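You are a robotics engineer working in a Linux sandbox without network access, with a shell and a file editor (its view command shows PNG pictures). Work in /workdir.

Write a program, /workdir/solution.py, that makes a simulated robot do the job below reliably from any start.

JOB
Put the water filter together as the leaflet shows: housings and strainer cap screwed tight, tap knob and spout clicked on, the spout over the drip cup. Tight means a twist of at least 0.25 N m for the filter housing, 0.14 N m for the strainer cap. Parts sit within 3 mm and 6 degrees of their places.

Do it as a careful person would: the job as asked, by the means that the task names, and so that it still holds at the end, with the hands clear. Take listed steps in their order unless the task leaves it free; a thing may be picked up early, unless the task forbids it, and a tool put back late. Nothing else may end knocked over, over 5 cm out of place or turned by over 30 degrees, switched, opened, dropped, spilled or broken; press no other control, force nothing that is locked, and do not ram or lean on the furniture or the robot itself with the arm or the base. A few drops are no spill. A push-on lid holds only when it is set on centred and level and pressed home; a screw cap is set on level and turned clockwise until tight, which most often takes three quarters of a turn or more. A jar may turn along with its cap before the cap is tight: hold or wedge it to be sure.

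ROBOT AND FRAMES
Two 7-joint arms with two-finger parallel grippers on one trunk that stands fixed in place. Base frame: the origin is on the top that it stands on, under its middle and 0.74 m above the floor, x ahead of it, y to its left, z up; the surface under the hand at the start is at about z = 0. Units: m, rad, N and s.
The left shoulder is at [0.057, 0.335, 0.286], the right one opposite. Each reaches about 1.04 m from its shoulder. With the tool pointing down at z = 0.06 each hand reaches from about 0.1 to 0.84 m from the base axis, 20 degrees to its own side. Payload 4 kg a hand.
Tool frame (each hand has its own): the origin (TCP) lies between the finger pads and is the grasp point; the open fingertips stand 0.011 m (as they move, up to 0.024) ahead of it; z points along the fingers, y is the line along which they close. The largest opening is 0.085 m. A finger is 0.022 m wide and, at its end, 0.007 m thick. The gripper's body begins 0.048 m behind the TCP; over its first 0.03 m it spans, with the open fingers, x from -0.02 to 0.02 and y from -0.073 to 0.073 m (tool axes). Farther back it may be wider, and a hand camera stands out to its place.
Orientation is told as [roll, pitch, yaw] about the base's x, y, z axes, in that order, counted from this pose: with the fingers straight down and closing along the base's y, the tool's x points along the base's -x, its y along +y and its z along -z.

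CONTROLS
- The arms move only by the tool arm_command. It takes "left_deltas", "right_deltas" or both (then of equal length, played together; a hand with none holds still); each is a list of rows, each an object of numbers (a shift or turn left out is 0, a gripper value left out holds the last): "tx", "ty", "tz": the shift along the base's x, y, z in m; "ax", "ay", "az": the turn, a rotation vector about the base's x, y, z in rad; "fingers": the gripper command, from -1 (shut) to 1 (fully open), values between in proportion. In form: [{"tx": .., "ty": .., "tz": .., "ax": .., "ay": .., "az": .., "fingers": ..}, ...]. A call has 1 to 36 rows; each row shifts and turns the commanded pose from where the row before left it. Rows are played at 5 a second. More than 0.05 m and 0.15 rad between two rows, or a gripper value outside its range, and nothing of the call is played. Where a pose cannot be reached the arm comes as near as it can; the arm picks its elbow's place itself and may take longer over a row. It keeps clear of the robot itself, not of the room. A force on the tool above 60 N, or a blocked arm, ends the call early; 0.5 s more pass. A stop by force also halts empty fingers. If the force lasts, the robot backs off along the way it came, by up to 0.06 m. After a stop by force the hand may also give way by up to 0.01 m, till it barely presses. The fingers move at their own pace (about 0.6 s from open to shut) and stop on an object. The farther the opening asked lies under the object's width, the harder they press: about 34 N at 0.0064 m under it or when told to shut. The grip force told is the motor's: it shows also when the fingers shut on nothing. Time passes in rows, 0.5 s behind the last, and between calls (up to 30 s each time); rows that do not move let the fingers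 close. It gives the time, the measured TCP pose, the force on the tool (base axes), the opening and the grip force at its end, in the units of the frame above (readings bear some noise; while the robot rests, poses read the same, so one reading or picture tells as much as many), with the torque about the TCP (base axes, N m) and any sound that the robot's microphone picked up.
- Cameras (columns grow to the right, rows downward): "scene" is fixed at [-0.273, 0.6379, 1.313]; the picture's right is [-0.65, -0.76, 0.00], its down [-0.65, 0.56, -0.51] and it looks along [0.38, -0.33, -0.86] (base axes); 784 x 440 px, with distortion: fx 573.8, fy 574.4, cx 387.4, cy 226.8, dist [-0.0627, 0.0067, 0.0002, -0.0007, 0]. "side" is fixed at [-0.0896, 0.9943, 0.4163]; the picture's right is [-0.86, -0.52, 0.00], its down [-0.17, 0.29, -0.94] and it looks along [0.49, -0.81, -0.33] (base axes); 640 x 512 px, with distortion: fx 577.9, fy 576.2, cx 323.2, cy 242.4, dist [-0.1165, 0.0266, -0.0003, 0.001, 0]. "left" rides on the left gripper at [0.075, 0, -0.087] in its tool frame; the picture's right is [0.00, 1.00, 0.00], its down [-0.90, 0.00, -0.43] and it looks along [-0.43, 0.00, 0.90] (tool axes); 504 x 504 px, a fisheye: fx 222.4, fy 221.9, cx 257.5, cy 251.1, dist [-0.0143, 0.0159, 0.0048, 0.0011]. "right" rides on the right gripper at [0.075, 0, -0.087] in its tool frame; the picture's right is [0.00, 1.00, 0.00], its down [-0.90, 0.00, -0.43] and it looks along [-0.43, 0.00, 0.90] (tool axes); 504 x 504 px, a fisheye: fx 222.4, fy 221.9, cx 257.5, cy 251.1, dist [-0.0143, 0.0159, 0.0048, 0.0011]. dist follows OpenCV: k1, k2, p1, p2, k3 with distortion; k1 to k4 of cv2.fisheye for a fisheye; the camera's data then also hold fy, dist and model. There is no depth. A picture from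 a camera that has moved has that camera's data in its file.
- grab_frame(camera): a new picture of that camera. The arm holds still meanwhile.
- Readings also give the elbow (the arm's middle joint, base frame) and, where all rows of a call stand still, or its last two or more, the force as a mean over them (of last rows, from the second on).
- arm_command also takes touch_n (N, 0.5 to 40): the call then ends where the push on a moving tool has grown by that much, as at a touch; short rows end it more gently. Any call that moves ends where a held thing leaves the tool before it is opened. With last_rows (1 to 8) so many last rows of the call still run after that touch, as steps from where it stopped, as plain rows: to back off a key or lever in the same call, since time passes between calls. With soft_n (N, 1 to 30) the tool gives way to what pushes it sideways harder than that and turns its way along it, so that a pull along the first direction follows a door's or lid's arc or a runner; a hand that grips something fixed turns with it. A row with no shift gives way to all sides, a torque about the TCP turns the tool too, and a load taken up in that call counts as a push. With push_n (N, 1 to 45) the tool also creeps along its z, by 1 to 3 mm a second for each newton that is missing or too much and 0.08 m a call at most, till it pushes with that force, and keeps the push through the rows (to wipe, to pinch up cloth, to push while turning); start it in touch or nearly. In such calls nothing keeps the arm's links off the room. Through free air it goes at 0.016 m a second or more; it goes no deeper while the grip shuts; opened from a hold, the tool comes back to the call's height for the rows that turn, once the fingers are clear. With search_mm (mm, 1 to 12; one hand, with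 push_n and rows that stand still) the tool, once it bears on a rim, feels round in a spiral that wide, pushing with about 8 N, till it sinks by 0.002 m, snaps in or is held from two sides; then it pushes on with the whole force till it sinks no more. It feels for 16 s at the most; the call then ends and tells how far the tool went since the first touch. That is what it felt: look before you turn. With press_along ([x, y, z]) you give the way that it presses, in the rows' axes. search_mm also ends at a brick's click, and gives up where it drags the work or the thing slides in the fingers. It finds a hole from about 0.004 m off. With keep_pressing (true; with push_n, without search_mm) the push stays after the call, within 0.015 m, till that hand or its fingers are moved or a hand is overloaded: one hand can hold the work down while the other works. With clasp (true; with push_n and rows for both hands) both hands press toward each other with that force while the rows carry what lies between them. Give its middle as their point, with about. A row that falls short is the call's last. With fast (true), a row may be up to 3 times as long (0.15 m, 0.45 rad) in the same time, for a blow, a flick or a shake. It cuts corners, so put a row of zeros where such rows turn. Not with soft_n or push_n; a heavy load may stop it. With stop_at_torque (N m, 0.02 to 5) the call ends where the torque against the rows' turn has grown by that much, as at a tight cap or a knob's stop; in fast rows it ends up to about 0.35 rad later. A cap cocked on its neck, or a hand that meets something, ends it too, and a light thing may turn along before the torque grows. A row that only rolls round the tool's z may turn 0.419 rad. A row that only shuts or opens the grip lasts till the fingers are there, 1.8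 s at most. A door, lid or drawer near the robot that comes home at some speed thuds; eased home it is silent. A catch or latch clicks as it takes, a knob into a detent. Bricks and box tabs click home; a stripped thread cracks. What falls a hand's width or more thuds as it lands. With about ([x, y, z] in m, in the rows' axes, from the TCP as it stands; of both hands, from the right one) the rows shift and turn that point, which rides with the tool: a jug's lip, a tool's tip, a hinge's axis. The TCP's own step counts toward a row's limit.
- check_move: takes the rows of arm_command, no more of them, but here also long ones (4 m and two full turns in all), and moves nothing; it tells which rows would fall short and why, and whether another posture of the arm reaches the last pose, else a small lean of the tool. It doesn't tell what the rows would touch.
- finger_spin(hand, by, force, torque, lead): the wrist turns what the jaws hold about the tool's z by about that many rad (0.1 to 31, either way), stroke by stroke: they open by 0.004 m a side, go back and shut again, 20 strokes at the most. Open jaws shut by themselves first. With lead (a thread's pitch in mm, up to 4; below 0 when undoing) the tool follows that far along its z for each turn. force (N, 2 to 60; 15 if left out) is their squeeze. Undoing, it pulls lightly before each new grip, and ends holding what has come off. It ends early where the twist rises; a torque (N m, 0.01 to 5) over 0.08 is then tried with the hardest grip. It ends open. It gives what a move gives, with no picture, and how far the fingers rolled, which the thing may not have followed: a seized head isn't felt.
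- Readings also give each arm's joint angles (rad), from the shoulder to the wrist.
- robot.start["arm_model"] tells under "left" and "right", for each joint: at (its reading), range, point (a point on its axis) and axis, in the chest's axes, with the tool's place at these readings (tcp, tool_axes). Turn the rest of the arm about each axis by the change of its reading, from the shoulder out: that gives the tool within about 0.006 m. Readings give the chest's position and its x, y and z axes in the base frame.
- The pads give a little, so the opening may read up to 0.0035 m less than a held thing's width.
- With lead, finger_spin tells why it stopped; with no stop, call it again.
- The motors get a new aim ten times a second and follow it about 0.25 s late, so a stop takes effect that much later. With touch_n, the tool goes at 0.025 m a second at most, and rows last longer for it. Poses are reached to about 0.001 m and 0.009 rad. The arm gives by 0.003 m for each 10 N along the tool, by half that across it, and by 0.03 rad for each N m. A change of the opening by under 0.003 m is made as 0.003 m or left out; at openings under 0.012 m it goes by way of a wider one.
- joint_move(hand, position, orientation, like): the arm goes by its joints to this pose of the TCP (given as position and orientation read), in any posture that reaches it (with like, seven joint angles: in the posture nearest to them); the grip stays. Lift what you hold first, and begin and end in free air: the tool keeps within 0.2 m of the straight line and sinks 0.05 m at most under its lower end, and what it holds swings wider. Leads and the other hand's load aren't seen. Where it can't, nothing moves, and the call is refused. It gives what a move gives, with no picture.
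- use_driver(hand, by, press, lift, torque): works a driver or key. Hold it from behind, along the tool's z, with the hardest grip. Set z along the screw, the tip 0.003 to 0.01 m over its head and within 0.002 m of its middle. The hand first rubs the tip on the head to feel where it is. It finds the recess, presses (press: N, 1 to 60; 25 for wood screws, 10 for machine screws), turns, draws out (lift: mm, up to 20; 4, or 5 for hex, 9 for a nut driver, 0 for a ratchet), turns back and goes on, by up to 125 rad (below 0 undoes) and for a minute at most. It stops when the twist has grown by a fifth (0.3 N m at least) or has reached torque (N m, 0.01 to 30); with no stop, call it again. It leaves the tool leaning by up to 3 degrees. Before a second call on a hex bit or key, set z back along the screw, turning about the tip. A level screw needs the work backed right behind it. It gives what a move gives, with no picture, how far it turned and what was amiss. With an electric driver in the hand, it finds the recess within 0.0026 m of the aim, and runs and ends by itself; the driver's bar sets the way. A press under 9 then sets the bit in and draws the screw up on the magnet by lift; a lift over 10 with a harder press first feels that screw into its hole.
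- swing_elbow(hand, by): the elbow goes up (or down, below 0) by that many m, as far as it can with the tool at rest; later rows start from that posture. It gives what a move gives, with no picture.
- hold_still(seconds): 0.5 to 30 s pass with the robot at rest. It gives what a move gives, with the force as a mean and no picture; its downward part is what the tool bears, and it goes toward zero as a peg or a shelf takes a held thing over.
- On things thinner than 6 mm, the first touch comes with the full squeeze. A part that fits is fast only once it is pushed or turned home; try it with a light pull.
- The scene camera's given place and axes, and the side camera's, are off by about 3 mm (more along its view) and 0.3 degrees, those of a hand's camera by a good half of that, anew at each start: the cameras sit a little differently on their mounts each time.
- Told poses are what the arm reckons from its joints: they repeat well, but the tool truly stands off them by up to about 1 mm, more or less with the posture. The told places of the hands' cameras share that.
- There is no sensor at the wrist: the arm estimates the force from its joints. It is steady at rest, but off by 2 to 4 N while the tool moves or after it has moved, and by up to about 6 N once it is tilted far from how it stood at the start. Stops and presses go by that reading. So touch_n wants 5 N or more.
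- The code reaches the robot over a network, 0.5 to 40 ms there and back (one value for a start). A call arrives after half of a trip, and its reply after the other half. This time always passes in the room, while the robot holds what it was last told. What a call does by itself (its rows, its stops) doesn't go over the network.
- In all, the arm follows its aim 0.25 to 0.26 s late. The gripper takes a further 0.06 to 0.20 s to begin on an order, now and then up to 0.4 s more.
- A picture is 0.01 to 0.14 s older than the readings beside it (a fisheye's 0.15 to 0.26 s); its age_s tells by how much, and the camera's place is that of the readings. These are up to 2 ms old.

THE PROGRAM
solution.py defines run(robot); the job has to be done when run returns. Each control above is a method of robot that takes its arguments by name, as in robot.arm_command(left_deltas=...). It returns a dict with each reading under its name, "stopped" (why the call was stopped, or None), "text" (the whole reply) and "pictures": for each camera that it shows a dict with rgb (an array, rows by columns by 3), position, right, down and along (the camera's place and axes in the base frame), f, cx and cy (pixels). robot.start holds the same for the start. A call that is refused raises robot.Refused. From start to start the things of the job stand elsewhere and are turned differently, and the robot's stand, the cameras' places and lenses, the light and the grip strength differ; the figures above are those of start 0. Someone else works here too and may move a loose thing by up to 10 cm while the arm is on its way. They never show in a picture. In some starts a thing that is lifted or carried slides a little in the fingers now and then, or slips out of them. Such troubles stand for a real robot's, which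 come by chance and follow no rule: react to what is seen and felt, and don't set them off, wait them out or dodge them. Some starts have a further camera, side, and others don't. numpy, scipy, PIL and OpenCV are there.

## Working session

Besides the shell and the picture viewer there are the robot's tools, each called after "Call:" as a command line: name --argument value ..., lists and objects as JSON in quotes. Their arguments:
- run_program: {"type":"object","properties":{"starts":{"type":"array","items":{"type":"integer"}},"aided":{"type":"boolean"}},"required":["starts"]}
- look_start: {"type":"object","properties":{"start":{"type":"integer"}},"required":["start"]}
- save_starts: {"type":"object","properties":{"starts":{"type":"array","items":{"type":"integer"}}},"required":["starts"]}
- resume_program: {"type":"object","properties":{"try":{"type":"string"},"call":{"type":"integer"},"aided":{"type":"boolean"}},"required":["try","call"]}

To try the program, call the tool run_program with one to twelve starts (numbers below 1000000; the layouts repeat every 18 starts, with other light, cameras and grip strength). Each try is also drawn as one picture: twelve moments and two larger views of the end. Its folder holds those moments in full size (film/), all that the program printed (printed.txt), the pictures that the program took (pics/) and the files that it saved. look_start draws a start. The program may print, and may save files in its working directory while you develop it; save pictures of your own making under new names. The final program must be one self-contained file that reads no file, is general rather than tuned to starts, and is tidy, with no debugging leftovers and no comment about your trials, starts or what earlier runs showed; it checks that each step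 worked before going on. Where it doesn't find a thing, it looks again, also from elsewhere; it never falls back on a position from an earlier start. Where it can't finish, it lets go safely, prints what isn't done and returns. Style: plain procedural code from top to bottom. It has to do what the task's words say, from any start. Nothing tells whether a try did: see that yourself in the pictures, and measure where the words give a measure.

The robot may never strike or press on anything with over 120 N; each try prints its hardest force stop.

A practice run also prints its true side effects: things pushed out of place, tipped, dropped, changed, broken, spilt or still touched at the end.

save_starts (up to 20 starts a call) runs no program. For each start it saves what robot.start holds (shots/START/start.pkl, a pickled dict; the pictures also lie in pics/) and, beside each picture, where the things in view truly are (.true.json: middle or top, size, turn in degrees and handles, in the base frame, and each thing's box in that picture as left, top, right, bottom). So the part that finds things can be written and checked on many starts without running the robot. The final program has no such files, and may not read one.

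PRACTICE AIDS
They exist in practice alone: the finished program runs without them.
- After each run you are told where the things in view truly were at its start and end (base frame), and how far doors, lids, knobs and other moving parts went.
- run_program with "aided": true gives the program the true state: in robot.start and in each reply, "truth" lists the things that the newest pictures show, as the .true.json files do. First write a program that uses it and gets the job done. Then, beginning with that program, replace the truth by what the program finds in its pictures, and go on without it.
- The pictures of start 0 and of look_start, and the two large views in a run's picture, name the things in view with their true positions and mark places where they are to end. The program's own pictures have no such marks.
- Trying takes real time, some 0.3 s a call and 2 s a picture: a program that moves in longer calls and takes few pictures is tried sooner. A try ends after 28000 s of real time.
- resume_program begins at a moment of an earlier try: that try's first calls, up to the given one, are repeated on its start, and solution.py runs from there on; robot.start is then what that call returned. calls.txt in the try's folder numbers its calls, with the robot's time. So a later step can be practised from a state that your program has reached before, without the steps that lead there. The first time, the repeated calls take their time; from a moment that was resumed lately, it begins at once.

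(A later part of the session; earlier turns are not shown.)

View /workdir/dev/a.png

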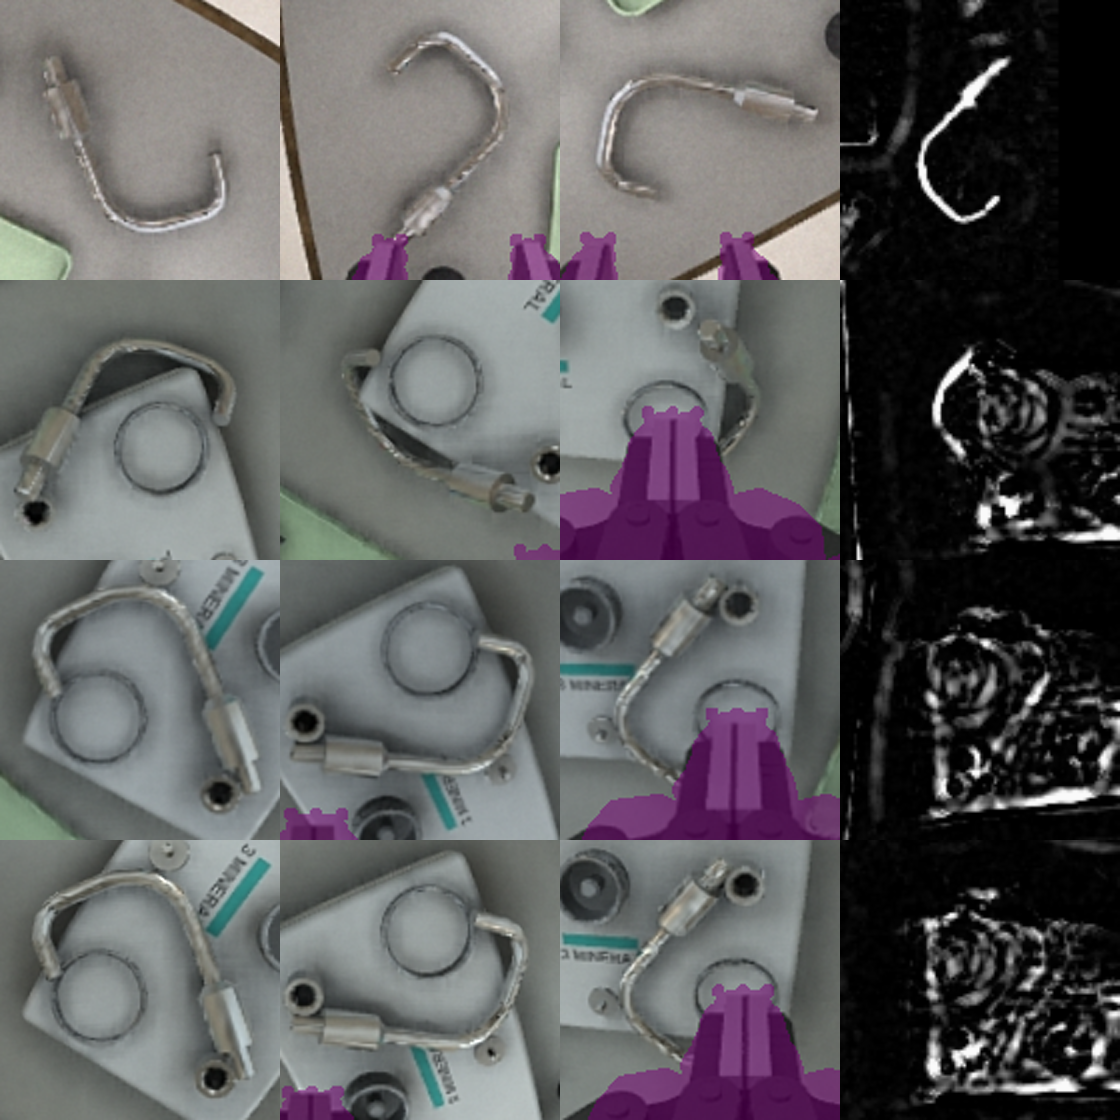

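```bash
cd /workdir && ls && cmp solution.py dev/clean_035.py && echo same && wc -l src/*.py && diff -r /tmp/src_035 src
```

```text
dev
pics
runs
shots
solution.py
src
start0
same
  200 src/a_core.py
  163 src/b_things.py
  281 src/c_vision.py
  206 src/d_find.py
  189 src/e_move.py
  212 src/g_plan.py
  233 src/h_look.py
  400 src/j_job.py
 1884 total
diff -r /tmp/src_035/d_find.py src/d_find.py
92,93d91
<     if kind == 'spout' and T[2, 2] > .9 and len(views) == 1:
<         options += [dict(thing, pose=T @ pose(R=R)) for R in spin(Z, (-.24, -.16, -.08, .08, .16, .24))]
diff -r /tmp/src_035/g_plan.py src/g_plan.py
16c16
<         depths = (-.004, .0015, .006) if spec['opening'] < .04 else (.005, .011)
---
>         depths = (-.004, .0005, .0035, .006) if spec['opening'] < .04 else (.005, .011)
21c21
<                 contact = .001 * ((np.abs(x) < .0105) * np.clip((tip(across) - z) / .002, 0, 1)).sum()
---
>                 contact = .001 * ((np.abs(x) < .0105) * np.clip((tip(across) - z) / .003, 0, 1)).sum()
37c37
<         return 7 * (1 + grips[:, 2, 2]) + .5 * (grips[:, 0, 0] < 0) + 12 * ~on_bend
---
>         return 20 * (1 + grips[:, 2, 2]) + .5 * (grips[:, 0, 0] < 0) + 12 * ~on_bend
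```

```bash
cd /workdir && cat src/a_core.py src/b_things.py
```

```text
"""Puts the water filter together, step by step as on its leaflet.

Both hand cameras survey the table. Every thing is found by fitting its outline to the pictures,
and is looked at again just before it is gripped, while it is held and after it is let go.
"""
import itertools

import cv2
import numpy as np
from scipy.spatial.transform import Rotation

X, Y, Z = np.eye(3)
HANDS = ('left', 'right')
DOWN = np.diag([-1., 1., -1.])
FLIP = np.diag([1., -1., -1., 1.])
OPEN = .0853

# What is known of the robot and the room; run() fills it.
W = {}


# ---------------------------------------------------------------- geometry

def unit(v):
    return v / (np.linalg.norm(v, axis=-1, keepdims=True) + 1e-12)


def spin(axis, angle):
    """Rotation matrices about one axis, for any array of angles."""
    cross = np.cross(np.eye(3), axis)
    angle = np.asarray(angle, float)[..., None, None]
    return np.eye(3) + np.sin(angle) * cross + (1 - np.cos(angle)) * (cross @ cross)


def turn(vector):
    return Rotation.from_rotvec(vector).as_matrix()


def turn_between(a, b):
    return Rotation.from_matrix(b @ a.T).as_rotvec()


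def circle(n):
    return np.arange(n) * 2 * np.pi / n


def pose(p=(0, 0, 0), R=np.eye(3)):
    """4 x 4 poses from positions and rotations, which may be stacked."""
    p = np.asarray(p, float)
    T = np.zeros(np.broadcast_shapes(p.shape[:-1], R.shape[:-2]) + (4, 4))
    T[..., :3, :3], T[..., :3, 3], T[..., 3, 3] = R, p, 1
    return T


def carry(T, points):
    """Points given in the frame T, in the frame that T is given in."""
    return np.asarray(points, float) @ np.swapaxes(T[..., :3, :3], -1, -2) + T[..., None, :3, 3]


def shifted(T, shift):
    moved = T.copy()
    moved[..., :3, 3] += shift
    return moved


def raised(T, height):
    return shifted(T, np.multiply.outer(height, Z))


def backed(T, distance):
    """Tool poses drawn back along the fingers."""
    return shifted(T, -T[..., :3, 2] * np.asarray(distance)[..., None])


def apart(a, b):
    return np.linalg.norm(a[..., :3, 3] - b[..., :3, 3], axis=-1)


def box(centre, half, R=np.eye(3)):
    return pose(centre, R), np.array(half, float)


def rod(a, b, radius):
    a, b = np.array(a, float), np.array(b, float)
    axis = unit(b - a)
    side = unit(np.cross(axis, (.3, .5, .7)))
    frame = pose((a + b) / 2, np.c_[side, np.cross(axis, side), axis])
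    return frame, np.array([radius, np.linalg.norm(b - a) / 2])


def post(x, y, low, high, radius):
    return rod((x, y, low), (x, y, high), radius)


def gap(points, solids, far=.12):
    """Distance from each point to the nearest box or rod, negative inside; capped at far."""
    flat = points.reshape(-1, 3).astype(np.float32)
    nearest = np.full(len(flat), far, np.float32)
    for T, half in solids:
        extent = np.abs(T[:3, :3]) @ half[[0, -2, -1]] + far
        near = np.flatnonzero(np.abs(flat[:, 1] - T[1, 3]) < extent[1])
        near = near[(np.abs(flat[near, 0] - T[0, 3]) < extent[0]) & (flat[near, 2] - T[2, 3] < extent[2])]
        local = np.abs(T[:3, :3].T @ (flat[near] - T[:3, 3]).T)
        if len(half) == 2:
            local = np.stack([np.hypot(local[0], local[1]), local[2]])
        out = local - half[:, None]
        distance = np.sqrt((np.maximum(out, 0) ** 2).sum(0)) + np.minimum(out.max(0), 0)
        nearest[near] = np.minimum(nearest[near], distance)
    return nearest.reshape(points.shape[:-1])


# ---------------------------------------------------------------- the robot's build

UPPER_ARM, FOREARM, WRIST, CAMERA = .4208, .3143, .3095, (.075, 0, -.087)
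TRUNK = [post(0, 0, 0, .09, .05), box((-.022, 0, .101), (.099, .032, .013)),
         rod((0, 0, .11), (-.19, 0, .84), .019), post(.06, .33, 0, .34, .05), post(.06, -.33, 0, .34, .05)]


def load_arms(start):
    chest = np.array(start['chest position'])
    W['arm'] = {}
    for hand, side in zip(HANDS, (1, -1)):
        model = start['arm_model'][hand]
        axes = Rotation.from_matrix(np.array(model['tool_axes']).T).as_matrix()
        W['arm'][hand] = dict(at=np.array(model['at']), range=np.array(model['range']),
                              point=chest + model['point'], axis=unit(np.array(model['axis'])),
                              tool=pose(chest + model['tcp'], axes), side=side,
                              shoulder=chest + (.06, .33 * side, 0),
                              sign=np.array([-side, 1, side, 1, side, 1, side]))


def forward(hand, q):
    """The tool's pose and the elbow's place for stacked joint angles."""
    arm = W['arm'][hand]
    T = np.eye(4)
    for i, (point, axis) in enumerate(zip(arm['point'], arm['axis'])):
        R = spin(axis, q[..., i] - arm['at'][i])
        T = T @ pose(point - R @ point, R)
        if i == 3:
            elbow = carry(T, [point])[..., 0, :]
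    return T @ arm['tool'], elbow


def inverse(hand, T):
    """Joint angles with the elbow up, and how far they keep from their limits (below 0: out of reach)."""
    arm = W['arm'][hand]
    R, aim = T[..., :3, :3], T[..., :3, 3]
    for _ in range(3):
        d = aim - WRIST * R[..., 2] - arm['shoulder']
        bend = np.arccos(np.clip(((d * d).sum(-1) - UPPER_ARM ** 2 - FOREARM ** 2) / (2 * UPPER_ARM * FOREARM), -1, 1))
        pan = np.arctan2(d[..., 1], d[..., 0])
        lean = (np.arctan2(np.hypot(d[..., 0], d[..., 1]), d[..., 2])
                - np.arctan2(FOREARM * np.sin(bend), UPPER_ARM + FOREARM * np.cos(bend)))
        rest = np.swapaxes(spin(Z, pan) @ spin(Y, lean + bend), -1, -2) @ R @ np.diag([-1., -1., 1.])
        flip = np.where(rest[..., 0, 2] < 0, -1, 1)
        q = arm['sign'] * np.stack([pan, lean, 0 * pan, bend,
                                    np.arctan2(flip * rest[..., 1, 2], flip * rest[..., 0, 2]),
                                    flip * np.arccos(np.clip(rest[..., 2, 2], -1, 1)),
                                    np.arctan2(flip * rest[..., 2, 1], -flip * rest[..., 2, 0])], -1)
        miss = T[..., :3, 3] - forward(hand, q)[0][..., :3, 3]
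        aim = aim + miss
    slack = np.minimum(q - arm['range'][:, 0], arm['range'][:, 1] - q).min(-1)
    return q, np.minimum(slack, bend - .35) - (np.linalg.norm(miss, axis=-1) > .003)


def tip(width):
    """How far the fingertips stand ahead of the TCP at this opening."""
    return .024 - .057 * (.995 - np.sqrt(1 - (width / .114 - .1) ** 2))


def finger_balls(width):
    """Balls (x, y, z, radius in the tool frame) that cover the two finger pads."""
    y, z = width / 2, tip(width)
    balls = [(x, y + out, z, 0) for x in (-.011, .011) for out in (0, .007)]
    balls += [(x, y + .0035, z - .0035, .0035) for x in (-.0075, 0, .0075)]
    balls += [(x, y + r, z - back, r) for x in (-.0065, .0065) for back, r in ((.011, .005), (.02, .0055), (.029, .0065))]
    return np.array(balls + [(a, -b, c, r) for a, b, c, r in balls])


def hand_balls(width):
    """Balls that cover the finger links, the gripper's body, the camera and the wrist."""
    y, z, wide = width / 2, tip(width), width / OPEN
    knuckle, crank = np.array([y + .017, z - .051]), np.array([.053 + .006 * wide, -.064 - .024 * wide])
    balls = [(x, *place, .0145) for x in (-.004, .004) for place in (knuckle, (knuckle + crank) / 2, crank)]
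    balls += [(0, y + .008, z - .041, .011), (0, .022, -.068, .021), (0, .03, -.092, .024),
              (-.05, .009, -.094, .015), (-.05, .009, -.11, .015), (.055, .026, -.152, .022), (.079, .006, -.1, .023)]
    balls += [(a, -b, c, r) for a, b, c, r in balls]
    balls += [(0, 0, -.068, .021), (.05, 0, -.125, .022), (0, 0, -.122, .042)]
    return np.array(balls + [(0, 0, back, .048) for back in (-.16, -.195, -.23, -.27, -.31)])


def robot_balls(hand, q, balls):
    """Centres and radii of the given tool-frame balls and of balls along the arm, for stacked joint angles."""
    T, elbow = forward(hand, q)
    wrist = T[..., :3, 3] - WRIST * T[..., :3, 2]
    links = [end[..., None, :] + np.linspace(first, 1, 6)[:, None] * (elbow - end)[..., None, :]
             for end, first in ((W['arm'][hand]['shoulder'], .36), (wrist, .16))]
    return np.concatenate([carry(T, balls[:, :3]), *links], -2), np.r_[balls[:, 3], [.058] * 12]


# ---------------------------------------------------------------- the things

# Weights on the logarithms of red, green and blue: the sum drops by about 1 on leaving that colour.
WHITE, PALE, BLACK, GREY = (0, 0, 2.5), (0, 0, 5), (0, -1.4, 0), (0, -2.5, 0)
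RED, TEAL, BLUE, BRASS, GREEN = (1.6, -1.6, 0), (-1.3, .6, .7), (-.6, -1.6, 2.2), (5, 1, -6), (-4, 8, -4)
PAPER, CHROME = (4, 0, 0), (4, -8, 4)


def outline(points, tangent, colour, face=(0, 0, 0), wall=(0, 0, 0), radius=0):
    """Rows of point, tangent, face normal, wall normal, colour and radius.

    A row is an edge in a picture if just one of face and wall is turned to the camera;
    a row with a radius is the side of a tube and always is.
    """
    return np.hstack([np.broadcast_to(np.array(a, float), (len(points), 3)) for a in (points, tangent, face, wall, colour)]
                     + [np.full((len(points), 1), radius)])


def rim(x, y, z, radius, colour, up=1, solid=True, n=28):
    """A circle with the colour inside it, or outside it if the radius is negative."""
    out = spin(Z, circle(n)) @ X
    return outline((x, y, z) + abs(radius) * out, np.sign(radius) * up * np.cross(Z, out), colour, up * Z, out * solid)


def tube(points, radius, colour):
    tangent = unit(np.gradient(points, axis=0))
    return np.vstack([outline(points, way * tangent, colour, radius=radius) for way in (1, -1)])


def drum(low, high, radius, colour):
    axis = np.linspace((0, 0, low + .003), (0, 0, high - .003), max(2, int((high - low) / .006)))
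    rounded = radius - .0003
    return np.vstack([rim(0, 0, high, rounded, colour), rim(0, 0, low, rounded, colour, -1), tube(axis, radius, colour)])


def hoop(z, half, radius, colour):
    """A band around a drum, of which only the near half shows."""
    out, sides = spin(Z, circle(16)) @ X, np.outer(z + np.linspace(-.8, .8, 2 + int(half / .003)) * half, Z)
    return np.vstack([tube(sides, radius, colour)]
                     + [outline((z + up * half) * Z + radius * out, up * np.cross(Z, out), colour, wall=out) for up in (1, -1)])


def panel(x, y, z, half_x, half_y, colour, step, solid=False):
    rows = []
    for out, along in ((X, Y), (Y, -X), (-X, -Y), (-Y, X)):
        depth, length = np.abs([out, along]) @ (half_x, half_y, 0)
        offsets = np.linspace(-1, 1, max(2, int(2 * length / step)))[:, None] * (length - min(step, length) / 2)
        rows.append(outline((x, y, z) + out * depth + offsets * along, along, colour, Z, out * solid))
    return np.vstack(rows)


def reframe(rows, T):
    return np.hstack([carry(T, rows[:, :3]), (rows[:, 3:12].reshape(-1, 3) @ T[:3, :3].T).reshape(-1, 9), rows[:, 12:]])


def hold(low, high, across, yaws=(0,), frame=np.eye(4)):
    """A stretch of the frame's z axis to grip, the width there, and the frame turned to each way the pads may face."""
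    return low, high, across, frame @ pose(R=spin(Z, np.radians(yaws)))


def round_part(radius, length, rows, sure, **more):
    """sure: from this match on a picture surely shows it. holds: where it may be gripped."""
    half = length / 2
    return dict(dict(radius=radius, half=half, outline=np.vstack(rows), sure=sure, solids=[post(0, 0, -half, half, radius)],
                     holds=[hold(max(-half, half - .023), half, 2 * radius)], opening=2 * radius + .011), **more)


def cartridge(colour, hole, sure):
    holes = [rim(0, 0, end * .047, .007, hole, end, False, 12) for end in (1, -1)]
    return round_part(.017, .095, [drum(-.047, .047, .0167, colour), *holes], sure, either_way=True)


# Places on the base, in its own frame: x runs along it, and z counts from the table.
DECK = .036
SOCKETS = [(x, .034) for x in (-.12, -.04, .04)]
NECK, TAP, CUP_RING, SPOUT_SOCKET = (-.12, -.05), (.04, -.05), (.13, -.038), (.13, .042)

# The spout's own frame stands at the foot of its stem, and its outlet lies toward -x.
GOOSENECK = np.array([(0, 0, z) for z in np.arange(.06, .1, .006)]
                     + [(-.03 + .03 * np.cos(a), 0, .101 + .03 * np.sin(a)) for a in np.linspace(0, np.pi / 2, 8)]
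                     + [(x, 0, .131) for x in np.arange(-.036, -.062, -.006)]
                     + [(-.065 - .015 * np.sin(a), 0, .116 + .015 * np.cos(a)) for a in np.linspace(0, np.pi / 2, 5)]
                     + [(-.08, 0, z) for z in (.11, .104, .098)])
# A finger that went under the spout's neck would hook it on the way up.
ARCH = box((-.04, 0, .068), (.047, .008, .068))
# How a ring hangs when it has caught on its socket's rim, seen from where it should lie; its high side is toward +x.
HANGING = pose(R=spin(Z, circle(8))) @ pose((-.001, 0, .0105), spin(Y, -.38))
SPOUT_ON_TRAY = pose((.101, -.06, .004), spin(Y, -.035))
# Until it is clicked on, the spout leans toward its outlet in its socket.
LOOSE = pose(.001 * X, spin(Y, -.08))
BOARD = pose((.0765, 0, .1325), spin(Y, -np.pi / 3))

# A part's own frame stands at its middle, with z up as it is fitted.
KINDS = {
    'ring': round_part(.0275, .005, [tube(spin(Z, circle(32)) @ X * .025, .003, RED)], .5, either_way=True, opening=.015),
    'sediment cartridge': cartridge(WHITE, BLACK, .55),
    'carbon cartridge': cartridge(BLACK, GREY, .6),
    'mineral cartridge': cartridge(TEAL, BLACK, .45),
    'housing': round_part(.027, .106, [drum(.031, .053, .0272, PALE), drum(-.053, -.035, .0272, PALE),
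                                       rim(0, 0, -.053, -.0225, PALE, -1, False)], .64,
                          opaque=[post(0, 0, .034, .05, .03)], mouth=(-1, .0225, .15)),
    'strainer': round_part(.0085, .032, [hoop(z, .0015, .0085, BRASS) for z in (-.013, 0, .013)], .35,
                           either_way=True, holds=[hold(-.016, .016, .017)], opening=.025,
                           blurred=hoop(0, .0145, .0088, BRASS), mapped=rim(0, 0, -.006, .011, BRASS, solid=False)),
    'cap': round_part(.018, .03, [drum(-.0145, .0147, .0179, BLACK)], .6, mouth=(-1, .0135, .33)),
    'knob': round_part(.016, .022, [drum(-.0105, .011, .0157, BLUE)], .5, mouth=(-1, .0035, .2)),
    'cup': round_part(.024, .024, [rim(0, 0, end * .012, radius, WHITE, end, False) for end, radius in ((1, .024), (1, -.0205), (-1, .024))],
                      .52, mouth=(1, .0205, .13), side=drum(-.012, .012, .024, WHITE)),
    'spout': dict(outline=np.vstack([tube(GOOSENECK, .0047, CHROME), drum(.02, .054, .0105, CHROME)[28:],
                                     rim(0, 0, .0535, .0108, CHROME, solid=False, n=48)]),
                  side=np.vstack([tube(GOOSENECK, .0047, CHROME), tube(np.outer(np.linspace(.003, .016, 4), Z), .0055, CHROME),
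                                   drum(.019, .054, .0105, CHROME)[::2], tube(np.outer(np.linspace(.022, .05, 5), Z), .0105, CHROME)]),
                  radius=.011, half=.068, sure=.4, opening=.034,
                  holds=[hold(.088, .111, .01, (0, 180), pose(-.007 * X)), hold(.02, .052, .022, range(0, 360, 30)),
                         hold(.07, .1, .01, (60, 90, 120, 240, 270, 300)),
                         hold(.03, .062, .01, (60, 90, 120, 240, 270, 300), pose(.131 * Z, spin(Y, -np.pi / 2)))],
                  solids=[post(0, 0, 0, .056, .0115), post(0, 0, .056, .12, .006), post(-.08, 0, .09, .13, .006),
                          rod((0, 0, .11), (-.02, 0, .131), .007), rod((-.015, 0, .131), (-.08, 0, .131), .006)]),
    'base': dict(outline=np.vstack([panel(0, 0, DECK - .0037, .1667, .0771, PALE, .016, True),
                                    panel(-.04, -.0052, DECK, .0257, .0037, BLACK, .005),
                                    panel(.04, -.0052, DECK, .0257, .0037, TEAL, .005),
                                    *[rim(*place, .0536, .0182, GREY, solid=False, n=20) for place in SOCKETS],
                                    *[rim(*place, .0497, .0046, WHITE, n=12) for place in SOCKETS],
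                                    rim(*NECK, .0575, .0092, GREY, solid=False, n=16),
                                    rim(*CUP_RING, .0388, .028, GREY),
                                    rim(*SPOUT_SOCKET, .052, .0064, BLACK, solid=False, n=16)]),
                 solids=[box((0, 0, DECK / 2), (.1675, .0775, DECK / 2)), *[post(*s, DECK, .054, .022) for s in SOCKETS],
                         post(*NECK, DECK, .058, .014), post(*TAP, DECK, .048, .004), post(*CUP_RING, DECK, .041, .0285),
                         post(*SPOUT_SOCKET, DECK, .053, .011)]),
    'tray': dict(outline=panel(0, 0, .012, .14, .11, GREEN, .016),
                 solids=[box((0, 0, .002), (.14, .11, .002))]
                 + [box((s * .138, 0, .006), (.002, .11, .006)) for s in (1, -1)]
                 + [box((0, s * .108, .006), (.14, .002, .006)) for s in (1, -1)]),
    'rails': dict(solids=[box((0, side * .009, .0085), (.031, .002, .0045)) for side in (1, -1)]),
    'leaflet': dict(outline=reframe(np.vstack([panel(0, 0, 0, .153, .21, PAPER, .025),
                                               panel(-.1075, -.1005, 0, .0345, .0755, GREY, .008)]), BOARD),
                    solids=[(BOARD @ pose((0, 0, -.06)), np.array([.155, .212, .062])), box((.12, 0, .02), (.09, .212, .02))]),
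}


# The leaflet's steps: the part, what it is called, and its pose on the base when it is set on.
STEPS = ([('ring', f'sealing ring {n}', pose((*place, .0385))) for n, place in enumerate(SOCKETS, 1)]
         + [(f'{name} cartridge', f'{name} cartridge', pose((*place, .0835)))
            for name, place in zip(('sediment', 'carbon', 'mineral'), SOCKETS)]
         + [('housing', f'housing {n}', pose((*place, .103))) for n, place in enumerate(SOCKETS, 1)]
         + [('strainer', 'mesh strainer', pose((*NECK, .052))), ('cap', 'strainer cap', pose((*NECK, .064))),
            ('knob', 'tap knob', pose((*TAP, .051))), ('cup', 'drip cup', pose((*CUP_RING, .048))),
            ('spout', 'spout', pose((*SPOUT_SOCKET, .0375), spin(Z, np.pi / 2)))])

# Pitch of each thread and the twist that shows that it is tight; both have the same number of turns.
THREADS, TURNS = {'housing': (.003, .45), 'cap': (.002, .33)}, 3
CLICKS = ('knob', 'spout')
# How far above its seat a part is let go, where the fingers cannot follow it down.
LET_GO = {'ring': .024, 'strainer': .004}
# A part with a shallow seat that stays higher than this has landed on the seat's rim.
SHORT = {'ring': .003, 'housing': .003, 'cup': .003, 'knob': .004, 'cap': .005}


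def solids_of(things, kinds=KINDS):
    return [(thing['pose'] @ T, half) for thing in things if thing['kind'] in kinds
            for T, half in KINDS[thing['kind']]['solids']]
```

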